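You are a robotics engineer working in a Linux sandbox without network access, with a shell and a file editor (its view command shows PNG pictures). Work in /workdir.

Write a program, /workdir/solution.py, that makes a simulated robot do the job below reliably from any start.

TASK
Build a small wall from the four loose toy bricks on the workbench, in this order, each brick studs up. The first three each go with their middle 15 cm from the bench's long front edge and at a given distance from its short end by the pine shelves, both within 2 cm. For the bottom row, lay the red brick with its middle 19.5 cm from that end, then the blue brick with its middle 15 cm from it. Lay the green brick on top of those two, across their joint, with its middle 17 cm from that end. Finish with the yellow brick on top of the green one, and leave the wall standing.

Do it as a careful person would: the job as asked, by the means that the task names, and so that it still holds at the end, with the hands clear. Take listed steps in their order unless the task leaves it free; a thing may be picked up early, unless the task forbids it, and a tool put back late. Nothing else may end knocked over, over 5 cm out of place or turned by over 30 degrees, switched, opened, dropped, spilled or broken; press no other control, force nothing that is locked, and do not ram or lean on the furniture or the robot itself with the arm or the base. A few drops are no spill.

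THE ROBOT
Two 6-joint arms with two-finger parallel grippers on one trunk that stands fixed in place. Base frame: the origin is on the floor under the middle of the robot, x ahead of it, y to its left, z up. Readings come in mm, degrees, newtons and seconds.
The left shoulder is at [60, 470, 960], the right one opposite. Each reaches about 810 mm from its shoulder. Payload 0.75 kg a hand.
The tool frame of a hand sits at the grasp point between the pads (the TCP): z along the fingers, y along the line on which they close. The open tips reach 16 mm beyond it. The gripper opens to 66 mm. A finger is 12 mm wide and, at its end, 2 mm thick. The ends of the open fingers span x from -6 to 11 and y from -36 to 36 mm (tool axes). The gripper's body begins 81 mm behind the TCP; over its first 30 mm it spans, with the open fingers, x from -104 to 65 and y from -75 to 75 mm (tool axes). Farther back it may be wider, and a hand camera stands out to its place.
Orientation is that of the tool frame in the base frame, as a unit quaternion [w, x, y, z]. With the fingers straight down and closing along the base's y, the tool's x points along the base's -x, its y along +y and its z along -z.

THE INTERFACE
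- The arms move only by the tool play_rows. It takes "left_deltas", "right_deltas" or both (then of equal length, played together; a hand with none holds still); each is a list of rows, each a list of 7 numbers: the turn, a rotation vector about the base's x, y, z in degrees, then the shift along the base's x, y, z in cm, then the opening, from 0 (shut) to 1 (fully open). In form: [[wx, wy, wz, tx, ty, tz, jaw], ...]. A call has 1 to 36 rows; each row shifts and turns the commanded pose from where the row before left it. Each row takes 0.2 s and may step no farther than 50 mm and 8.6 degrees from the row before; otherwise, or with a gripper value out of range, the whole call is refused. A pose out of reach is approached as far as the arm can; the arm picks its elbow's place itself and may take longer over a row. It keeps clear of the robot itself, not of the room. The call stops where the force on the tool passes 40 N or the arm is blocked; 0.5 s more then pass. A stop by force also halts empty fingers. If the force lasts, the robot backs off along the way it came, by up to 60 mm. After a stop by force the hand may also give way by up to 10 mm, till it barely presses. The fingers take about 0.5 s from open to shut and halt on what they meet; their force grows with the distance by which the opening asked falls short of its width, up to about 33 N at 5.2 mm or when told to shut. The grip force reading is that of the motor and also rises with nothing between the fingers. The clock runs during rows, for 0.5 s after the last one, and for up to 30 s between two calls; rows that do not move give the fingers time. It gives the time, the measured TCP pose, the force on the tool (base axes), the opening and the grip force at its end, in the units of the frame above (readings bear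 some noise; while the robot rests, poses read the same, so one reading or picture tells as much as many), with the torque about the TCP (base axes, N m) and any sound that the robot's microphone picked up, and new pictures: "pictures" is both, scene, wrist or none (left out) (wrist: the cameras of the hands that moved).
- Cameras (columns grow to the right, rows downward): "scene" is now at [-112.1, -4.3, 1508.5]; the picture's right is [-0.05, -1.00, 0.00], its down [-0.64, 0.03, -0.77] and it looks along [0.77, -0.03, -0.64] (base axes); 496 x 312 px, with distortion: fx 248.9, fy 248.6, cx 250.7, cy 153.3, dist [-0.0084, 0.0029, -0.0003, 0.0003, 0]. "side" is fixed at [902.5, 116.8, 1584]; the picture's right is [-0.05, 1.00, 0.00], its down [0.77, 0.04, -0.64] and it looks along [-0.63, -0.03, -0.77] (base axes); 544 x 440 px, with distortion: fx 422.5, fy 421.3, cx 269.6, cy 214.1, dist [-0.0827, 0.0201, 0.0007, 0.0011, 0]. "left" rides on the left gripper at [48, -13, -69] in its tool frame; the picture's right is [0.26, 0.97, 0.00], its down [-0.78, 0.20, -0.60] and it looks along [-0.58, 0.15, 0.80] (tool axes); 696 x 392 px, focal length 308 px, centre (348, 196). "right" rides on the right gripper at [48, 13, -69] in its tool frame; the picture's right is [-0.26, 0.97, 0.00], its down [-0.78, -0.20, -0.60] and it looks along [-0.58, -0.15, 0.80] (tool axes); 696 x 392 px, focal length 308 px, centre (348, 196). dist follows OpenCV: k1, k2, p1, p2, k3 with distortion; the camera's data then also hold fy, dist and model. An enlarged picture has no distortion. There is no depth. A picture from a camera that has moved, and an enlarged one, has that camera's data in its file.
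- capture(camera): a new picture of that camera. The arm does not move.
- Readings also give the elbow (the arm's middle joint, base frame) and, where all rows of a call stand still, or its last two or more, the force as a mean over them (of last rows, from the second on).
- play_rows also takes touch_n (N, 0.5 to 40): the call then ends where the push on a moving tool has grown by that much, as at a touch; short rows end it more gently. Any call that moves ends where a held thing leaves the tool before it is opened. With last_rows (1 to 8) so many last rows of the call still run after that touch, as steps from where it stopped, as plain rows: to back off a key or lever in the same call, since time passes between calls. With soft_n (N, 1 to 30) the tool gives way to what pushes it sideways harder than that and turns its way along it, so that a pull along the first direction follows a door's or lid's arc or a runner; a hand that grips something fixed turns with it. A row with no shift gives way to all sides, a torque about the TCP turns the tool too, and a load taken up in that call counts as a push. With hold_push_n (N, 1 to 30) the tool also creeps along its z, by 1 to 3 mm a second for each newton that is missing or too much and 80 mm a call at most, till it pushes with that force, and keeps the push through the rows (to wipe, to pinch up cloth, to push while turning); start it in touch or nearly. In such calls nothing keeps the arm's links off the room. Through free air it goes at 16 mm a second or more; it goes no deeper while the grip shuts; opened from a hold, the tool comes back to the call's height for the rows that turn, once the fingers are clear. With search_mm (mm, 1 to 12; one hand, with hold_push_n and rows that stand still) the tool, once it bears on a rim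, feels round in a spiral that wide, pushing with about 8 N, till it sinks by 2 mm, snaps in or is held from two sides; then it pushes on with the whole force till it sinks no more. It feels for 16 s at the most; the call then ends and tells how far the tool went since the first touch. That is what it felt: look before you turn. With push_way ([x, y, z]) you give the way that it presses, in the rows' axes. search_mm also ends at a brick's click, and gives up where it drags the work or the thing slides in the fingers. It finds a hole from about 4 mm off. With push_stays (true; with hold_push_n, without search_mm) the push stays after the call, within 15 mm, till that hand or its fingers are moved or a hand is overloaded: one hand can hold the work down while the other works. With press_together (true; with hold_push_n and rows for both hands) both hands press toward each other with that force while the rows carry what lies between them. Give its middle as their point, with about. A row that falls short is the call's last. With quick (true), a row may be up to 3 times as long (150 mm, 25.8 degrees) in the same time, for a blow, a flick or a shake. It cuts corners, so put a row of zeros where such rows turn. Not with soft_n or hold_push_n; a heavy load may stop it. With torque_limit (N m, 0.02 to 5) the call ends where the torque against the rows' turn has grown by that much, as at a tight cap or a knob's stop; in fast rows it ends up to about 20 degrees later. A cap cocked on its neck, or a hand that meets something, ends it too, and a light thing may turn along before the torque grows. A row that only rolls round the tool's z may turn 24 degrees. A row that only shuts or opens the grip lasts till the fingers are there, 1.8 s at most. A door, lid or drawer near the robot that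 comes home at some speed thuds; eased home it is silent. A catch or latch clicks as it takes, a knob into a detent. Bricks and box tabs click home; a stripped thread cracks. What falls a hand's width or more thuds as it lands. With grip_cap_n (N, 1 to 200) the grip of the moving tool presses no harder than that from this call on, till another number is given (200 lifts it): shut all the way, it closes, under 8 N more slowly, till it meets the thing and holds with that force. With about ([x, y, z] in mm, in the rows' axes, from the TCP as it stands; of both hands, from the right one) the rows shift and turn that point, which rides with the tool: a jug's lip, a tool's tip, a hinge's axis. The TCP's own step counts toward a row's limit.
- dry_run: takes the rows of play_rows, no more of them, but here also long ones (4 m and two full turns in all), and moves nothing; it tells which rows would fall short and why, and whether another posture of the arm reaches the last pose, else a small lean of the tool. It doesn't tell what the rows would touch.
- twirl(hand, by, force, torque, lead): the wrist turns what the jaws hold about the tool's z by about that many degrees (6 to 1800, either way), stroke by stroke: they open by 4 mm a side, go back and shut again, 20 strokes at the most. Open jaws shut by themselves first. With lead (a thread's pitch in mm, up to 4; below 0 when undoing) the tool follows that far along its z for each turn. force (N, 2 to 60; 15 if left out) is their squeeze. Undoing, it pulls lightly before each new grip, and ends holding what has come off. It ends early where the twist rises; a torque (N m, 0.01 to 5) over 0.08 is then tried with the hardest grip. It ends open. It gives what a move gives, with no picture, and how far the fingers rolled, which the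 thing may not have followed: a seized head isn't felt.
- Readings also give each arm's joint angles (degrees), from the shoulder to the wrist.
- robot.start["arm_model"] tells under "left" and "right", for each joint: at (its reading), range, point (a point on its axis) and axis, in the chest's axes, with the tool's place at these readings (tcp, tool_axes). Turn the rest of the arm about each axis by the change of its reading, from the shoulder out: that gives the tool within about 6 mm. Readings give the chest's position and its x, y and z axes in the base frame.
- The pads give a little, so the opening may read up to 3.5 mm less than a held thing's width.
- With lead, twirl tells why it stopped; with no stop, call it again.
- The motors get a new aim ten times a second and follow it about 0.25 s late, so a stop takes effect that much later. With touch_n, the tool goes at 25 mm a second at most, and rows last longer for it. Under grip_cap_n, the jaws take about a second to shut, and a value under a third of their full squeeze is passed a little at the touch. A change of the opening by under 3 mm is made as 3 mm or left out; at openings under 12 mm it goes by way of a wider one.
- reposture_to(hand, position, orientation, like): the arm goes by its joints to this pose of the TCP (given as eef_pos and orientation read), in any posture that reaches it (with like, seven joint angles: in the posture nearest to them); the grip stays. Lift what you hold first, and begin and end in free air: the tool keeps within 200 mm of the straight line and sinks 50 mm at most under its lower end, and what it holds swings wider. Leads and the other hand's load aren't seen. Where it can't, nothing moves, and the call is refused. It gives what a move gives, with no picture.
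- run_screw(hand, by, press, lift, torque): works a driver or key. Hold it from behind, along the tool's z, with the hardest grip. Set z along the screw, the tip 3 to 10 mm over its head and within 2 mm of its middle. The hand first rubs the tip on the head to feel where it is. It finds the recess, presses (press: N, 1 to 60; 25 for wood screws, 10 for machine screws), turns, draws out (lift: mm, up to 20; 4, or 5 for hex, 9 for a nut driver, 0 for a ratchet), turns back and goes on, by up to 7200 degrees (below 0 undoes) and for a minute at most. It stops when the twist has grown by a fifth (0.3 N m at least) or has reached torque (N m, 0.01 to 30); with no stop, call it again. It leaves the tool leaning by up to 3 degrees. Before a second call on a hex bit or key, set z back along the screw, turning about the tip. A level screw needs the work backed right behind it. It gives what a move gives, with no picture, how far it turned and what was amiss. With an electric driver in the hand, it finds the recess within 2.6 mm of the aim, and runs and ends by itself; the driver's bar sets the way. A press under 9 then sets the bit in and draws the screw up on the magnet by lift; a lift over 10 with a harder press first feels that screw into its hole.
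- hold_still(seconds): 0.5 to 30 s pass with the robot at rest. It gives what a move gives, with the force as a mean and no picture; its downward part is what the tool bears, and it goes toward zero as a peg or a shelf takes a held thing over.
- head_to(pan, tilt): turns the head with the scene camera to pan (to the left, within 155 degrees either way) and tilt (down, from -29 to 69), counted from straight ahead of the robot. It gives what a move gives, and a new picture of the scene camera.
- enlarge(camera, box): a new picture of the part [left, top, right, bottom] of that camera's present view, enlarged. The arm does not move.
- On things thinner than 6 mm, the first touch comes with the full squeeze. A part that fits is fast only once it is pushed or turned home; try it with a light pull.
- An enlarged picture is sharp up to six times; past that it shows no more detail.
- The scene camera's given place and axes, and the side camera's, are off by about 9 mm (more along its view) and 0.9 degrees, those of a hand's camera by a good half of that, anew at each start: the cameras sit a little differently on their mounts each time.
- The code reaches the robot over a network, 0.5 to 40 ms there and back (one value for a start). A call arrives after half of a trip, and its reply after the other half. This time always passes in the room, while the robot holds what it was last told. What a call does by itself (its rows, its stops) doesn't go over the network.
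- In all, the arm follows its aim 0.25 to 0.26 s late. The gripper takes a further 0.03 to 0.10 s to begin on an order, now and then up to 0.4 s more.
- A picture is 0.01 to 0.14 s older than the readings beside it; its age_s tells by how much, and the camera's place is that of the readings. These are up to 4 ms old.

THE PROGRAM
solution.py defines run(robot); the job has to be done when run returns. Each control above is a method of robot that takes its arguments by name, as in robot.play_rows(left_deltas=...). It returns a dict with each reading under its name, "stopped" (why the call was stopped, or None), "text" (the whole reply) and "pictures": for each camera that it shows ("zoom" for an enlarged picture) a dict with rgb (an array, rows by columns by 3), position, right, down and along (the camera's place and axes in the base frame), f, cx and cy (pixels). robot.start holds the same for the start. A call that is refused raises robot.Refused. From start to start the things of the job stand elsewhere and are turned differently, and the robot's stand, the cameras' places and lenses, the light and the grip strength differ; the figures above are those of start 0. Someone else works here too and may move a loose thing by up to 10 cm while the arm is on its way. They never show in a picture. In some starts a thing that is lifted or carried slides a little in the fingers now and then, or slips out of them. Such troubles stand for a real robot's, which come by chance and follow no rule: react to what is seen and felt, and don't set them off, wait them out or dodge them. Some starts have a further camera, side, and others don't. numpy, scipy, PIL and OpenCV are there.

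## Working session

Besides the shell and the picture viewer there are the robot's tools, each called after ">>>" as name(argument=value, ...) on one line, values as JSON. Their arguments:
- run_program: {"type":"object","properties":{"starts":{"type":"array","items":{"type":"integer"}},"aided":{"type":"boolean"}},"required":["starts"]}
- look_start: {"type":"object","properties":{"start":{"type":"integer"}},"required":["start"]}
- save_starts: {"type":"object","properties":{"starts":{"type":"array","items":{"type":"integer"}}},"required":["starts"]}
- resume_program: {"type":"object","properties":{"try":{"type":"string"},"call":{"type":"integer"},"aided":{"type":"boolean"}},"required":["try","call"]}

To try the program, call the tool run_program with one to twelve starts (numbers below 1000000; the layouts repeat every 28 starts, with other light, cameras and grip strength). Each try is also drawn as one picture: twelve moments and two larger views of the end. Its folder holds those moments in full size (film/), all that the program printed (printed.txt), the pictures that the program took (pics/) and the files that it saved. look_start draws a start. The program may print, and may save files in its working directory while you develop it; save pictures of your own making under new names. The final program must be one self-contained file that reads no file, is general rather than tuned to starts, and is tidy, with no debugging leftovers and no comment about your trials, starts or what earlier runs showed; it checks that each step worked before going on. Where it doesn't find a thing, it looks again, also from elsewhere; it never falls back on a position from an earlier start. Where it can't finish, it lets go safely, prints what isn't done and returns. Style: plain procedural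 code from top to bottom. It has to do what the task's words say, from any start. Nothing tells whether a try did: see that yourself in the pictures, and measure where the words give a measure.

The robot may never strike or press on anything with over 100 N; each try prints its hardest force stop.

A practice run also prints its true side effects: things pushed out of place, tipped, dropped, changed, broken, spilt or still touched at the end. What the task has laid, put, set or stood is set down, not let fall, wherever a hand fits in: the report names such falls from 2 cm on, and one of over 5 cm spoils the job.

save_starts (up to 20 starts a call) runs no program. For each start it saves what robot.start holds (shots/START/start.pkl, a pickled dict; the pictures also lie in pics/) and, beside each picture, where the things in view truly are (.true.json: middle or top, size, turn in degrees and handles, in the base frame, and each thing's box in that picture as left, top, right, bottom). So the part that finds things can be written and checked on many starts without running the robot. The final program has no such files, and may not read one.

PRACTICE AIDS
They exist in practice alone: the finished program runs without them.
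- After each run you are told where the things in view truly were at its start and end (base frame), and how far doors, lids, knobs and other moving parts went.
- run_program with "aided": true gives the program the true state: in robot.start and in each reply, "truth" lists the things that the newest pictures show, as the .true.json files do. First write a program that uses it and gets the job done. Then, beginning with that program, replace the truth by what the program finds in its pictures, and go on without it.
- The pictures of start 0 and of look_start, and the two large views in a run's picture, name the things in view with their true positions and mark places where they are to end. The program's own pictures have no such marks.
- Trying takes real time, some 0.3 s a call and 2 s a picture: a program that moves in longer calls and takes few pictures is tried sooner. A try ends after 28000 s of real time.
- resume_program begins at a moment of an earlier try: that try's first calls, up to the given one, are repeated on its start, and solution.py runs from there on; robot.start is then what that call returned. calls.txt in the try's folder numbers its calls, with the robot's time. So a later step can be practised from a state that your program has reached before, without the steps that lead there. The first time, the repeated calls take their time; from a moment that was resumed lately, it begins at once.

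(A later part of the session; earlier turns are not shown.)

```bash
cd /workdir && cat my/parts/60_plan.py
```

```text
# ---------------------------------------------------------------- planning

def hand_points(arm, opening):
    """Points on the fingertips, and on the rest of the hand that can meet something, in the tool frame."""
    def fingers(lengths):
        return np.vstack([np.array(finger_pieces(opening, length))[:, ::2].reshape(-1, 3) for length in lengths])

    knuckles = box((-28, -opening / 2 - 28, -56), (28, opening / 2 + 28, -46))
    rail = list(itertools.product((-20, 22), np.linspace(-75, 75, 11), (-100, -72)))
    camera = apply(inv(arm["given_mount"]), box((-9, -9, -18), (9, 9, 0)))
    far_side, wrist = box((-104, -24, -130), (-60, 24, -88)), box((-35, -35, -230), (35, 35, -160))
    return fingers((0, 5, 11, 18)), np.vstack([fingers((27, 38, 50)), knuckles, rail, camera, far_side, wrist])


def distance_map(plan):
    """Signed distance from the marked cells of a plan."""
    return (cv2.distanceTransform(1 - plan, cv2.DIST_L2, 5) - cv2.distanceTransform(plan, cv2.DIST_L2, 5)).clip(-500, 500)


def brick_layers(world, colours):
    """For each of these bricks, its height and the distances from its footprint."""
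    layers = []
    for colour in colours:
        corners = bench_place(world, apply(brick_pose(world, colour), brick_points()))
        plan = np.zeros(MAP_SIZE, np.uint8)
        cv2.fillConvexPoly(plan, cv2.convexHull(np.round(corners[:, 1::-1] + MAP_RIM).astype(np.int32)), 1)
        layers.append((corners[:, 2].max(), distance_map(plan)))
    return layers


def clutter_layers(world):
    shelves = np.zeros(MAP_SIZE, np.uint8)
    shelves[:MAP_RIM, MAP_RIM + SHELF_SETBACK:] = 1
    return [(CLUTTER_HEIGHT, distance_map(world["clutter"])), (1000.0, distance_map(shelves))]


def placed(world, poses, points):
    """The bench places of a set of points at each of many poses."""
    poses = np.asarray(poses)
    return bench_place(world, points @ poses[..., :3, :3].swapaxes(-1, -2) + poses[..., None, :3, 3])


def clearance(places, layers):
    """How near each set of places comes to the obstacles; below zero where it is inside one."""
    cells = np.clip(np.round(places[..., :2] + MAP_RIM).astype(int), 0, np.array(MAP_SIZE) - 1)
    least = np.full(places.shape[:-2], 500.0)
    for height, distances in layers:
        aside, above = distances[cells[..., 0], cells[..., 1]], places[..., 2] - height
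        gaps = np.where((aside > 0) & (above > 0), np.hypot(aside, above), np.maximum(aside, above))
        least = np.minimum(least, gaps.min(-1))
    return least


def posture_cost(arm, tools):
    """How awkward each tool pose is for the arm; infinite where it is out of reach."""
    upper, fore, hand = arm["links"]
    fingers = tools[..., :3, 2]
    wrist = tools[..., :3, 3] - hand * fingers - arm["shoulder"]
    distance = norm(wrist, axis=-1)
    out = wrist / distance[..., None]
    across = np.cross((0, 0, 1), out)
    across /= norm(across, axis=-1, keepdims=True)
    elbow = np.degrees(np.arccos(np.clip((distance ** 2 - upper ** 2 - fore ** 2) / (2 * upper * fore), -1, 1)))
    dip = np.arccos(np.clip((fore ** 2 + distance ** 2 - upper ** 2) / (2 * fore * distance), -1, 1))[..., None]
    forearm = np.cos(dip) * out + np.sin(dip) * np.cross(across, out)
    hinge = np.cross(forearm, fingers)
    hinge /= norm(hinge, axis=-1, keepdims=True) + 1e-9
    bend, twist, roll, tilt = (np.degrees(np.arccos(np.clip(np.sum(a * b, -1), -1, 1))) for a, b in (
        (forearm, fingers), (hinge, across), (hinge, tools[..., :3, 1]), (fingers, np.array([0, 0, -1]))))
    cost = (3 * ramp(elbow, 50, 22) ** 2 + 4 * ramp(elbow, 22, 14) + 2 * ramp(bend, 35, 15) ** 2 + ramp(twist, 35, 80) ** 2
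            + 1.5 * ramp(roll, 60, 150) ** 2 + 2 * ramp(tilt, 22, 52) ** 2 + 0.2 * ramp(tilt, 15, 0))
    return np.where((elbow > 14) & (bend > 15) & (bend < 118) & (twist < 80) & (roll < 150), cost, np.inf)


def hand_cost(world, arm, tools, opening, bricks, clutter):
    """The cost of having the hand at each tool pose, for its posture and for what it comes near."""
    cost = posture_cost(arm, tools)
    able = np.isfinite(cost)
    tips, rest = hand_points(arm, opening)
    places = placed(world, tools[able], np.vstack([tips, rest]))
    to_bricks, to_clutter = clearance(places, bricks), clearance(places, clutter)
    to_bench = places[:, len(tips):, 2].min(-1)
    cost[able] += np.where((to_bricks > 1.5) & (to_clutter > -8) & (to_bench > 4) & (places[..., 2].min(-1) > 0),
                           5 * ramp(to_bricks, 10, 0) ** 2 + 3 * ramp(to_bench, 14, 4) ** 2
                           + 5 * (np.maximum(12 - to_clutter, 0) / 12) ** 2, np.inf)
    return cost


def grasp_options(face):
    """Ways to hold a brick that lies on a face.

    Each has the tool's pose in the brick's frame, twice as the brick's ends are alike, the width
    between the fingers, and a cost for gripping off the middle to reach farther."""
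    options, upright = [], face == FACES[0]
    for heading in (0, 90) if upright else (0, 90, 180, 270):
        depth, size, tall = np.abs(rotation((0, 0, heading)) @ rotation(face)).round() @ (LENGTH, WIDTH, HEIGHT)
        slides = (0, 0.2, 0.33) if upright else (0, 0.2) if size > HEIGHT else ()
        for tilt, slide in itertools.product(range(0 if upright else -35, 56, 5), slides):
            tip = (-slide * depth, 0, tall - 9.5 + 5 * np.sin(np.radians(abs(tilt))))
            tool = inv(resting(face)) @ flat_pose(0, 0, 0, heading) @ pointing(tip, 0, tilt)
            options.append(dict(tools=np.array([tool, flat_pose(0, 0, 0, 180) @ tool]), size=size, cost=14 * slide ** 2))
    return options


def grasp_costs(world, options, poses, colours, room=JAW_ROOM):
    """The cost of each grasp of a brick at each pose, among these bricks: [pose, arm, option, end]."""
    bricks, clutter, poses = brick_layers(world, colours), clutter_layers(world), np.array(poses)[:, None]
    return np.array([[option["cost"] + hand_cost(world, arm, poses @ option["tools"], option["size"] + room, bricks, clutter)
                      for option in options] for arm in world["arms"]]).transpose(2, 0, 1, 3)


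def pick_costs(world, colour, options, others):
    """The cost of each way to pick a brick up: [skew, arm, option, end]. Ways that failed cost more."""
    where = brick_pose(world, colour)
    costs = np.array([grasp_costs(world, options, [where @ skewed(where, skew)], others, JAW_ROOM + abs(skew) / 3)[0]
                      + abs(skew) / 4 for skew in SKEWS])
    for failed in world["failures"]:
        alike = [failed["colour"] == colour and min(norm(difference(failed["grasp"], tool)[3:]) for tool in option["tools"]) < 12
                 for option in options]
        costs[:, [arm is failed["arm"] for arm in world["arms"]].index(True), alike] += 0.7
    return costs


def skewed(where, skew):
    """The turn of a brick about the vertical through its middle, in its own frame."""
    return pose(MIDDLE, rotation(skew * where[2, :3])) @ pose(-MIDDLE)


def to_site(places):
    """How far each set of bench places stays from the wall and the room that the fingers need at its ends."""
    low = (FROM_END["blue"] - LENGTH / 2 - FINGER_ROOM - 16, FROM_FRONT - WIDTH / 2 - 4)
    high = (FROM_END["red"] + LENGTH / 2 + 14, FROM_FRONT + WIDTH / 2 + 4)
    return norm(places[..., :2] - places[..., :2].clip(low, high), axis=-1).min(-1)


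def free_spots(world, colours, turn):
    """Poses where a brick so turned can be put down for a while, with a cost for each."""
    grid = itertools.product(range(50, 420, 30), range(45, 230, 25), range(0, 360 if any(turn) else 180, 30))
    poses = np.array([on_bench(world, from_end, from_front, 0, yaw) for from_end, from_front, yaw in grid]) @ resting(turn)
    places = placed(world, poses, brick_points(10))
    to_edge, to_wall = places[..., :2].min((-1, -2)), to_site(places)
    to_things = clearance(places, brick_layers(world, colours) + clutter_layers(world))
    cost = ramp(to_edge, 50, 20) + ramp(to_wall, 70, 20) + 2 * ramp(to_things, 50, 15) ** 2
    good = (to_edge > 20) & (to_wall > 20) & (to_things > 15)
    return poses[good], cost[good]


def righting_spots(world, colours, face):
    """Free spots with a tipped brick rolled on toward studs up, fully or far enough to settle there."""
    axis, poses, costs = np.array(face) / norm(face), [], []
    for angle in (90, -90, 100, -100, 110, -110) if norm(face) > 90 else (0, 15, 30):
        spots, cost = free_spots(world, colours, angle * axis)
        poses.append(spots)
        costs.append(cost + abs(angle) % 90 / 10)
    return np.concatenate(poses), np.concatenate(costs)


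def plan_move(world, colour, laid, ignored=(), aside=False):
    """The first move of the cheapest way to get a brick to the wall, with up to two stops for a new grip.

    For a tipped brick the aim is to right it. With aside, the first move has to end at a free spot."""
    others = [other for other in other_bricks(world, colour) if other not in ignored]
    where = brick_pose(world, colour)
    face = face_of(where)
    options = grasp_options(face)
    picks = pick_costs(world, colour, options, others)
    if face == FACES[0]:
        near_wall = [] if aside else [other for other in others if other not in laid]
        spots, ends = [None], grasp_costs(world, options, [wall_pose(world, colour, laid)], near_wall)
        onward = ends + (np.inf if aside else 0)
    else:
        spots, cost = righting_spots(world, others, face)
        onward = ends = grasp_costs(world, options, spots, others) + cost[:, None, None, None]
    pick, finish = picks.min((0, 3))[..., None], ends.min((0, 3), initial=np.inf)
    if np.isfinite(pick).any() and (pick + onward).min(initial=np.inf) > EXTRA_MOVE:
        poses, cost = free_spots(world, others, face)
        stops = grasp_costs(world, options, poses, others)
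        for _ in range(2):
            via = stops + (cost + EXTRA_MOVE + (stops.min(-1) + finish).min((1, 2)).clip(max=40))[:, None, None, None]
            finish = np.minimum(finish, via.min((0, 3), initial=np.inf))
        onward, spots = np.concatenate([onward, via]), list(spots) + list(poses)
    total = pick + onward
    if not np.isfinite(total).any():
        return dict(cost=np.inf)
    spot, arm, option, _ = np.unravel_index(np.argmin(total), total.shape)
    skew, end = divmod(np.argmin(picks[:, arm, option]), 2)
    return dict(cost=total.min(), colour=colour, arm=world["arms"][arm], spot=spots[spot], size=options[option]["size"],
                opening=options[option]["size"] + JAW_ROOM + abs(SKEWS[skew]) / 3,
                grasp=skewed(where, SKEWS[skew]) @ options[option]["tools"][end])


def plan_sweep(world, colour):
    """For a brick that can't be gripped where it lies: how to hook one finger behind it and sweep it nearer."""
    where = brick_pose(world, colour)
    middle, points, clutter = apply(where, MIDDLE), apply(where, brick_points(2)), clutter_layers(world)
    itself, others = brick_layers(world, [colour]), brick_layers(world, other_bricks(world, colour))
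    grid = np.r_[middle[:2], bench_height(world)] + list(itertools.product(range(-28, 29, 2), range(-28, 29, 2), [12]))
    inward = (points[norm(points - grid[:, None], axis=2).argmin(1)] - grid) * (1, 1, 0)
    plans = [dict(cost=np.inf)]
    for arm, side, swing, tilt in itertools.product(world["arms"], (1, -1), (0, 10, 20, 35, 50), (25, 40, 50, 55, 58)):
        heading = bearing(middle - arm["shoulder"]) + side * swing
        way = rotation((0, 0, heading + side * 115))[:, 0]
        behind = (inward @ way > 0.6 * norm(inward, axis=1)) & (inward @ (middle - arm["shoulder"]) < 0)
        spots = grid[behind & (clearance(bench_place(world, grid + 12 * way)[:, None], itself) < -1.5)]
        if not len(spots):
            continue
        tools = np.array([pointing(spot, heading, tilt) for spot in spots]) @ pose((0, side * FULL_OPENING / 2, 0))
        swept = placed(world, shifted(where, SWEEP * way), brick_points())
        costs = (hand_cost(world, arm, tools, FULL_OPENING, itself + others, clutter) - swing / 6
                 + hand_cost(world, arm, shifted(tools, SWEEP * way), FULL_OPENING, others, clutter) / 2
                 + 8 * ramp(min(clearance(swept, others + clutter), swept[:, :2].min()), 10, -10))
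        plans.append(dict(cost=costs.min(), colour=colour, arm=arm, opening=FULL_OPENING, push=SWEEP * way,
                          grasp=inv(where) @ tools[np.argmin(costs)]))
    return min(plans, key=lambda plan: plan["cost"])


def plan_closing(world, arm, laid):
    """How to slide the blue brick on to its place with the outer face of the shut fingers set square to it."""
    where = brick_pose(world, "blue")
    along = bench_pose(world["state"])[:3, 0]
    turn = tool_pose(arm, world["state"])[:3, :3]
    face = turn @ (0, np.sign(turn[:, 1] @ along), FINGER_TAPER)
    start = where[:3, 3] - (LENGTH / 2 + SHUT_FINGER + 5) * along + (0, 0, HEIGHT - 1)
    tool = pose(start, rotation((0, 0, bearing(along) - bearing(face))) @ turn) @ pose((0, 0, 8) - TIP)
    to_go = (wall_pose(world, "blue", laid) - where)[:3, 3] @ along
    return dict(colour="blue", arm=arm, opening=0, push=(to_go + 5) * along, grasp=inv(where) @ tool)


def wall_pose(world, colour, laid):
    """Where a brick belongs, lined up with those of the wall that it lies beside or on."""
    places = {other: bench_place(world, brick_pose(world, other)[:3, 3])[:2] for other in laid}
    under = [place for other, place in places.items() if ROW[other] == ROW[colour] - 1]
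    place = np.mean(under, axis=0) if under else np.array([FROM_END[colour], FROM_FRONT])
    if colour == "blue" and laid:
        place = (min(place[0], place[0] + places["red"][0] - FROM_END["red"]), places["red"][1])
    return on_bench(world, *place, ROW[colour] * HEIGHT)


def laid_bricks(world, before):
    """The bricks that were set down and lie as the task asks, in its order; those that did before get more leeway."""
    laid = []
    for colour in COLOURS:
        if colour not in world["bricks"] or colour not in world["set_down"]:
            break
        where, leeway = brick_pose(world, colour), 1.3 if colour in before else 1.0
        off = inv(wall_pose(world, colour, laid)) @ where
        asked = norm(bench_place(world, where[:3, 3])[:2] - (FROM_END[colour], FROM_FRONT)) * (colour != "yellow")
        errors = (asked, *off[:3, 3], lean_of(off), wrap(yaw_of(off), 180))
        if np.any(np.abs(errors) > leeway * np.array([11.5, 11.5 if colour == "blue" else 7, 5, 4, 6, 7])):
            break
        laid.append(colour)
    return laid


def next_move(world, laid):
    """Clears the wall's site; then takes the next brick, or one that is in its way. None if nothing can be done."""
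    colour = COLOURS[len(laid)]
    loose = [other for other in other_bricks(world, colour) if other not in laid]
    on_site = [other for other in loose if to_site(placed(world, brick_pose(world, other), brick_points())) < 8]
    wanted = [other for other in on_site + [colour] if not is_covered(world, other)] or loose
    for brick in wanted:
        plan = plan_move(world, brick, laid, aside=bool(on_site) or brick != colour)
        best = plan["cost"]
        for other in loose + [colour]:
            if other != brick and best > 3 * EXTRA_MOVE and not is_covered(world, other):
                cost = plan_move(world, brick, laid, [other], bool(on_site))["cost"] + 1.5 * EXTRA_MOVE
                clearing = plan_move(world, other, laid, aside=True) if cost < best else dict(cost=np.inf)
                if np.isfinite(clearing["cost"]):
                    best, plan = cost, clearing
        if np.isinf(best):
            plan = plan_sweep(world, brick)
        if np.isfinite(plan["cost"]):
            return plan
    return None
```

```bash
cd /workdir && cat my/parts/70_task.py my/parts/90_debug.py
```

```text
# ---------------------------------------------------------------- picking and laying

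def is_holding(arm):
    return arm["width"] > HEIGHT / 2


def route(world, arm, target):
    """Poses that lead up, across and down to a target, no higher than the things on the way call for."""
    layers = brick_layers(world, world["bricks"]) + clutter_layers(world)
    points = np.vstack(hand_points(arm, max(arm["width"], arm["opening"])))
    heights, room = (40, 55, 70, 85), 20
    if arm["held"]:
        points, heights, room = np.vstack([points, apply(arm["grip"], brick_points())]), (14, 25, 32, 39), 11
    start = tool_pose(arm, world["state"])
    halfway = (apply(start, TIP) + apply(target, TIP)) / 2
    distance = min(norm((halfway - arm["shoulder"])[:2]), 640)
    detours = [[]] + [[toward(world, arm, halfway, distance - nearer, 0, 22)] for nearer in (0, 50)]
    routes = []
    for height, detour in itertools.product(heights, detours):
        stops = [shifted(tool, (0, 0, max(height - placed(world, tool, points)[:, 2].min(), 0)))
                 for tool in [start] + detour + [target]]
        way = np.array([tool for a, b in zip(stops, stops[1:]) for tool in between(a, b, 8)])
        places = placed(world, way, points)
        too_near = (room - np.minimum(clearance(places, layers), places[..., 2].min(-1))).clip(0)
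        cost = height / 20 + len(detour) + 0.05 * np.sum(too_near ** 2) + np.isinf(posture_cost(arm, way)).sum()
        routes.append((cost, stops + [target]))
    return min(routes, key=lambda choice: choice[0])[1]


def travel(world, arm, target):
    """Goes to a pose; tells whether it got there, with what it holds."""
    for _ in range(3):
        if move(world, arm, route(world, arm, target), 12 if arm["held"] else 20):
            return True
        if arm["held"] and not is_holding(arm):
            break
    return False


def rise(world, arm, height):
    return move(world, arm, [above(arm, tool_pose(arm, world["state"]), height, 0)], 4)


def park(world, arm):
    if not travel(world, arm, rest_pose(world, arm)):
        rise(world, arm, 80)
        command_joints(world, arm, arm["rest"])


def sight_grip(world, view, arm):
    """Measures how the held brick sits in the fingers, where it may have slid or turned."""
    fit = fit_held(view, arm["held"], arm["mount"], arm["grip"], blockers(world, view, arm["held"]))
    debug_fit(world, view, arm["held"], fit, "held")
    if fit:
        debug("   grip change", difference(arm["grip"], inv(arm["mount"]) @ fit["pose"]).round(1), "width", arm["width"], level=int(norm(difference(arm["grip"], inv(arm["mount"]) @ fit["pose"])) < 3))
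        arm["grip"] = view["arm"]["grip"] = inv(arm["mount"]) @ fit["pose"]
    return fit is not None


def look(world, arm, wanted=None):
    """Takes a picture with the hand and learns from it; gives the bricks that it shows.

    A brick that doesn't show as expected is sought in the rest of the picture, the wanted one in all of it."""
    view, seen = hand_view(world, arm), []
    if arm["held"] and is_holding(arm) and sight_grip(world, view, arm):
        seen.append(arm["held"])
    eye = view_pose(view, world["state"])[:3, 3]
    for colour in sorted(world["bricks"], key=lambda colour: -norm(brick_pose(world, colour)[:3, 3] - eye)):
        if sight_brick(world, view, colour):
            seen.append(colour)
    for colour in COLOURS:
        if colour not in seen and colour != arm["held"] and find_brick(world, view, colour, colour != wanted):
            seen.append(colour)
            debug("REFOUND", colour, bench_place(world, brick_pose(world, colour)[:3, 3]), round(lean_of(brick_pose(world, colour))))
    debug_view(world, view)
    return seen


def hover(world, arm, from_end, from_front, height):
    """Holds the hand so that its camera sees the fingers against a place on the bench."""
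    target = on_bench(world, from_end, from_front)[:3, 3]
    distance = min(norm((target - arm["shoulder"])[:2]) - height - 40, 570)
    return travel(world, arm, toward(world, arm, target, distance, height, 10))


def calibrate(world, arm):
    """Over bare wood, finds how the hand's camera sits relative to its fingers."""
    for place in ((200, 110, 130), (300, 90, 110), (120, 90, 110), (380, 150, 90)):
        if not hover(world, arm, *place):
            continue
        shots = []
        for opening in (24, 45, FULL_OPENING):
            set_jaws(world, arm, opening)
            shots.append((hand_view(world, arm), arm["width"]))
        mount = fit_fingers(shots, arm["given_mount"])
        debug("mount", arm["hand"], None if mount is None else difference(arm["given_mount"], mount).round(1))
        if mount is not None:
            arm["mount"], arm["calibrated"] = mount, True
            look(world, arm)
            return


def seek(world, colour):
    """Looks for a missing brick farther along the bench with the head, then from each hand."""
    for place in ((480, 130), (250, 330), (50, 60), (200, 130)):
        target = on_bench(world, *place)[:3, 3]
        turn_head(world, target)
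        if colour not in world["bricks"]:
            find_brick(world, head_view(world, target, 800), colour)
    for arm in world["arms"]:
        if colour in world["bricks"]:
            break
        if not arm["calibrated"]:
            calibrate(world, arm)
        for place in ((180, 200), (340, 200), (60, 200), (200, 60)):
            if colour not in world["bricks"] and hover(world, arm, *place, 90):
                look(world, arm)
        park(world, arm)


def is_clear(world, arm, tool, opening, colours):
    """Whether the hand, with what it holds, would stay off these bricks at a pose."""
    points = hand_points(arm, opening) + ((apply(arm["grip"], brick_points()),) if arm["held"] else ())
    return clearance(placed(world, tool, np.vstack(points)), brick_layers(world, colours)) > 0


def approach(world, arm, plan):
    """Comes down on a brick in steps, looking after each; tells whether the hand is where the plan has it."""
    colour = plan["colour"]
    planned = brick_pose(world, colour) @ plan["grasp"]
    arm["opening"] = FULL_OPENING
    if not travel(world, arm, above(arm, planned, 45)):
        return False
    seen = look(world, arm, colour)
    arm["opening"] = plan["opening"]
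    for height, slack in ((20, (2.5, 3)), (0, (2, 1.2))):
        for tries in range(4):
            grasp = brick_pose(world, colour) @ plan["grasp"]
            if colour not in seen or norm(difference(planned, grasp)) > 20:
                debug("PICK: seen", colour in seen, difference(planned, grasp))
                return False
            if not is_clear(world, arm, grasp, arm["opening"], other_bricks(world, colour)):
                debug("PICK: not clear")
                return False
            debug("  pick", height, tip_error(world, arm, above(arm, grasp, height)).round(1), level=1)
            if is_at(world, arm, above(arm, grasp, height), np.add(slack, 0.6 * tries)):
                break
            if tries == 3 or not settle(world, arm, above(arm, grasp, height), slack):
                return False
            seen = look(world, arm, colour)
    return True


def pick(world, arm, plan):
    """Grips a brick and lifts it a little; tells whether it is felt and seen between the fingers."""
    colour = plan["colour"]
    if not approach(world, arm, plan):
        return False
    set_jaws(world, arm, 0)
    debug("  gripped", arm["width"])
    if abs(arm["width"] - plan["size"]) > 5:
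        set_jaws(world, arm, plan["opening"])
        return False
    arm["held"], arm["grip"] = colour, squared(inv(tool_pose(arm, world["state"])) @ brick_pose(world, colour))
    del world["bricks"][colour]
    world["set_down"].discard(colour)
    return rise(world, arm, 10) and colour in look(world, arm)


def push(world, arm, plan):
    """Lowers a finger beside a brick and slides it along the bench; tells whether it is seen to have moved."""
    colour = plan["colour"]
    if not approach(world, arm, plan):
        return False
    before = brick_pose(world, colour)
    start = before @ plan["grasp"]
    move(world, arm, [shifted(start, plan["push"])], 2, learn=False)
    debug("  pushed", tip_error(world, arm, shifted(start, plan["push"])), arm["force"])
    set_brick(world, colour, shifted(before, 0.6 * plan["push"]), norm(plan["push"]) * np.array([0.4, 0.4, 0, 0, 0, 0.6]))
    move(world, arm, [shifted(start, 0.7 * plan["push"] + (0, 0, 2))], 2, learn=False)
    rise(world, arm, 20)
    return colour in look(world, arm, colour) and norm(difference(before, brick_pose(world, colour))) > 4


def holding_at(world, arm, poses, extra_cost, colours):
    """The one of these poses, either end first, at which the held brick is best put down; or None.

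    Where it has turned in the fingers, it may be put down on an edge, to settle as they open."""
    pitches = np.array([0, -7, 7, -14, 14])
    grips = np.array([pitched(arm["grip"], pitch) for pitch in pitches])
    ends = np.array([np.eye(4), flat_pose(0, 0, 0, 180)])
    tools = np.array(poses)[:, None, None] @ ends[:, None] @ inv(grips)
    costs = hand_cost(world, arm, tools, arm["width"] + 6, brick_layers(world, colours), clutter_layers(world))
    costs += np.reshape(extra_cost, (-1, 1, 1)) + np.abs(pitches) / 3
    if not np.isfinite(costs).any():
        return None
    choice, end, pitch = np.unravel_index(np.argmin(costs), costs.shape)
    where = tools[choice, end, pitch] @ arm["grip"]
    return shifted(where, (0, 0, lowest(poses[choice]) - lowest(where)))


def touch_down(world, arm, tool):
    """Lowers the held brick in small steps until the tool is at a pose or held up; tells whether it is down."""
    gap = -tip_error(world, arm, tool)[2]
    for height in np.arange(gap - 2, -5, -2):
        went = move(world, arm, [above(arm, tool, height, 0)], 1.1, learn=False)
        gap = -tip_error(world, arm, tool)[2]
        debug("   down", round(height, 1), "gap", round(gap, 1), arm["force"], level=1)
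        if not went or gap < 0 or gap - height > (1.5 if gap < 2 else 6):
            break
    return gap < 3.5


def let_go(world, arm):
    """Opens the fingers a little and lifts the hand off the brick; tells whether it is then seen lying."""
    colour, where = arm["held"], tool_pose(arm, world["state"]) @ arm["grip"]
    for other in world["bricks"]:
        if norm(brick_pose(world, other)[:3, 3] - where[:3, 3]) < 2 * LENGTH:
            loosen(world, other, (1.5, 1.5, 0, 0, 0, 2))
    levels = [bench_height(world) + row * HEIGHT for row in rows_at(world, colour, apply(where, MIDDLE))]
    level = min(levels, key=lambda level: abs(level - lowest(where)))
    set_brick(world, colour, laid_flat(where, level), (2, 2, 0.2, 0.3, 0.3, 4))
    debug("  down at", bench_place(world, where[:3, 3]), round(lean_of(where)))
    world["set_down"].add(colour)
    arm["held"] = None
    set_jaws(world, arm, arm["width"] + 7)
    rise(world, arm, 22)
    return colour in look(world, arm)


def lay(world, arm, goal, colours):
    """Carries the held brick to goal(), lines it up by sight, clear of these bricks, sets it down and lets go."""
    colour, grip = arm["held"], None
    for tries in range(8):
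        if grip is None or norm(difference(grip, arm["grip"])) > 6:
            where, grip = holding_at(world, arm, [goal()], 0, colours), arm["grip"]
            if where is None or not travel(world, arm, above(arm, where @ inv(grip), 12)):
                debug("LAY: no pose", where is None)
                return False
            manner = inv(goal()) @ where
        else:
            tool = goal() @ manner @ inv(arm["grip"])
            if not is_clear(world, arm, tool, arm["width"], colours):
                debug("LAY: not clear")
                return False
            debug("  lay", tip_error(world, arm, above(arm, tool, 4, 0)).round(1), level=1)
            if is_at(world, arm, above(arm, tool, 4, 0), (1.1 + 0.3 * tries, 2)):
                return touch_down(world, arm, tool) and is_holding(arm) and let_go(world, arm)
            settle(world, arm, above(arm, tool, 4, 0), (1.0 + 0.3 * tries, 1.5))
        if colour not in look(world, arm):
            debug("LAY: not seen")
            return False
    return False


def put_aside(world, arm):
    """Sets the held brick down at a free spot nearby or, failing that, right under the hand."""
    held = tool_pose(arm, world["state"]) @ arm["grip"]
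    spots, cost = free_spots(world, world["bricks"], face_of(held))
    spot = holding_at(world, arm, spots, cost + norm(spots[:, :3, 3] - held[:3, 3], axis=1) / 60, world["bricks"])
    if spot is not None:
        travel(world, arm, above(arm, spot @ inv(arm["grip"]), 10))
    if is_holding(arm):
        tool = tool_pose(arm, world["state"])
        touch_down(world, arm, above(arm, tool, bench_height(world) - lowest(tool @ arm["grip"]) - 1, 0))
        let_go(world, arm)


def make_move(world, plan, laid):
    """Picks a brick up and lays it at the wall or at a free spot; tells whether all went as planned."""
    arm, colour = plan["arm"], plan["colour"]
    to_wall = plan["spot"] is None
    finger_in_joint = to_wall and colour == "blue" and plan["size"] == LENGTH
    others = [other for other in other_bricks(world, colour) if not (to_wall and other in laid)]
    spot = None if to_wall else inv(bench_pose(world["state"])) @ plan["spot"]

    def goal():
        if to_wall:
            return wall_pose(world, colour, laid) @ pose((-FINGER_ROOM * finger_in_joint, 0, 0))
        return bench_pose(world["state"]) @ spot

    done = pick(world, arm, plan) and lay(world, arm, goal, others)
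    debug("MOVE", "done" if done else "FAILED", arm["held"], arm["width"], level=3 * done)
    if arm["held"] and is_holding(arm):
        put_aside(world, arm)
    arm["held"] = None
    if done and finger_in_joint:
        push(world, arm, plan_closing(world, arm, laid))
    return done


# ---------------------------------------------------------------- the job

def locate_bench(world):
    """Draws both arms in and looks around until the bench's corner is measured."""
    for arm in world["arms"]:
        arm["rest"] = inverse(arm, rest_pose(world, arm), arm["joints"])
        if not command_joints(world, arm, arm["rest"]):
            follow(world, arm, np.linspace(arm["joints"], arm["rest"], 15))
    for ahead, left in ((480, 50), (400, -100), (400, 200), (650, 0), (550, -250), (550, 300)):
        target = (ahead, left, bench_height(world))
        turn_head(world, target)
        if find_bench(world, head_view(world, target, 480)):
            return True
    return False


def build_wall(world):
    """Looks, plans one move and makes it, over and over; gives the laid bricks and what stopped the work."""
    laid, setbacks = [], 0
    for moves_left in range(MOST_MOVES, -1, -1):
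        survey(world)
        laid = laid_bricks(world, laid)
        if len(laid) == len(COLOURS):
            return laid, None
        colour = COLOURS[len(laid)]
        if not moves_left or setbacks > 3 or len(world["failures"]) > MOST_FAILURES:
            break
        plan = next_move(world, laid) if colour in world["bricks"] else None
        debug_plan(world, plan, laid)
        if plan is None:
            setbacks += 1
            if colour not in world["bricks"]:
                seek(world, colour)
        elif plan["arm"]["calibrated"]:
            if not (push(world, plan["arm"], plan) if "push" in plan else make_move(world, plan, laid)):
                world["failures"].append(plan)
                loosen(world, plan["arm"]["hand"], [0.3] * 6)
            park(world, plan["arm"])
        for arm in [plan["arm"]] if plan else world["arms"]:
            if not arm["calibrated"]:
                calibrate(world, arm)
                park(world, arm)
    return laid, f"the {colour} brick " + ("could not be laid" if colour in world["bricks"] else "was not found")


def run(robot):
    world = make_world(robot)
    laid, trouble = build_wall(world) if locate_bench(world) else ([], "the bench's corner was not found")
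    if trouble:
        print(f"Not done: {trouble}. Not in the wall: {', '.join(COLOURS[len(laid):])}.")
    for colour in laid:
        from_end, from_front, _ = bench_place(world, brick_pose(world, colour)[:3, 3]) / 10
        print(f"{colour}: row {ROW[colour] + 1}, {from_end:.1f} cm from the end, {from_front:.1f} cm from the front")


import pickle, time, traceback
np.set_printoptions(precision=1, suppress=True, linewidth=200)
DBG = dict(n=0, out=None, t=0, sounds=[])
def debug(*a, level=0):
    if DBG['out'] is None: print(*a)
    else: print(level, '%5.1f' % DBG['t'], *a, file=DBG['out'], flush=True)
def debug_fit(world, view, colour, fit, tag='sight'):
    im = view.setdefault('dbg', view['rgb'][:, :, ::-1].astype(np.uint8).copy())
    debug('    fit', tag, colour, fit and (round(fit['share'], 2).item(), int(fit['count']), round(fit['score'])), level=2)
    if fit:
        p, n, o = edge_points(view, BRICK, fit['pose'], blockers(world, view, colour))
        for x, oo in zip(project(view, apply(fit['pose'], p)), o): im[int(round(x[1])), int(round(x[0]))] = (255, 255, 255) if oo else (255, 0, 255)
    if view['arm'] is None and view['f'] > 900: debug_view(world, view)
def debug_view(world, view):
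    DBG['n'] += 1
    if DBG['out']:
        cv2.imwrite('v%03d.jpg' % DBG['n'], view.get('dbg', view['rgb'][:, :, ::-1].astype(np.uint8)), [cv2.IMWRITE_JPEG_QUALITY, 88]); debug('   view', DBG['n'], *(['%s%s' % (c[0], bench_place(world, brick_pose(world, c)[:3, 3])[:2]) for c in world['bricks']] if view['arm'] else []), level=1)
def debug_truth(world, arm):
    if 'truth' not in world['robot'].start: return
    t = world['robot'].capture(camera=arm['hand'])['truth']; t = t['things'] if isinstance(t, dict) else t
    debug('TRUTH tip', bench_place(world, apply(tool_pose(arm, world['state']), TIP)), *[(bench_place(world, x['centre']), x['yaw']) for x in t if x['name'] == 'building block'][:2])
def debug_survey(world, view):
    debug_view(world, view)
    debug('survey', DBG['n'], 'bench', world['state'][SLOT['bench']], *['%s %s %.0f/%.0f' % (c[0], bench_place(world, brick_pose(world, c)[:3, 3]), wrap(yaw_of(brick_pose(world, c)) - world['state'][SLOT['bench'][3]], 180), lean_of(brick_pose(world, c))) for c in COLOURS if c in world['bricks']])
    if DBG['out']: pickle.dump({k: (np.packbits(v) if k == 'clutter' else v) for k, v in world.items() if k not in ('robot', 'scene')}, open('w%03d.pkl' % DBG['n'], 'wb'))
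def debug_plan(world, plan, laid):
    if plan is None: return debug('PLAN none')
    g = plan['grasp']
    if 'push' in plan: return debug('PLAN sweep', plan['colour'], plan['arm']['hand'], 'tilt %.0f' % (180 - lean_of(g)), apply(g, TIP), plan['push'], round(plan['cost']))
    debug('PLAN', len(laid), plan['colour'], plan['arm']['hand'], 'size', plan['size'], 'tilt %.0f' % (180 - lean_of(g)), 'slide %.0f room %.0f' % (norm(apply(g, TIP)[:2]), plan['opening'] - plan['size']), 'cost %.1f' % plan['cost'],
          'wall' if plan['spot'] is None else (bench_place(world, plan['spot'][:3, 3]).round().tolist(), round(yaw_of(plan['spot']) - 45), round(lean_of(plan['spot']))))
def debug_reply(world, arm, reply):
    DBG['t'] = reply['time']
    if reply['stopped']: debug('STOPPED', reply['stopped'], arm['force'], arm['width'])
    for line in reply['text'].split('\n'):
        if not line.startswith(('time', 'left', 'right', 'chest', 'head', 'stop')): debug('TEXT', line[:200])
real_run = run
def run(robot):
    DBG['out'] = open('dbg.txt', 'w'); t = time.process_time()
    if 'left' not in robot.start['pictures'] or 'scene' not in robot.start['pictures']:
        s0 = dict(robot.start); s0.update({k: v for k, v in robot.hold_still(seconds=0.5).items() if k != 'arm_model'})
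        s0['pictures'] = {c: robot.capture(camera=c)['pictures'][c] for c in ('left', 'right', 'scene')}
        for h in ('left', 'right'):
            m = s0['arm_model'][h]; pic = s0['pictures'][h]
            t0 = pose(s0["chest position"], np.array(s0["chest axes"]).T) @ pose(m['tcp'], np.array(m['tool_axes']).T)
            t1 = pose(s0[h + '_eef_pos'], Rotation.from_quat(np.roll(s0[h + '_orientation'], -1)).as_matrix())
            c = t0 @ inv(t1) @ camera_pose(pic)
            pic.update(position=c[:3, 3], right=c[:3, 0], down=c[:3, 1], along=c[:3, 2])
        class W:
            start = s0
            def __getattr__(self, k): return getattr(R, k)
        R, robot = robot, W()
    try: real_run(robot)
    except Exception: debug('CRASH', traceback.format_exc()); raise
    debug('cpu', round(time.process_time() - t))
```

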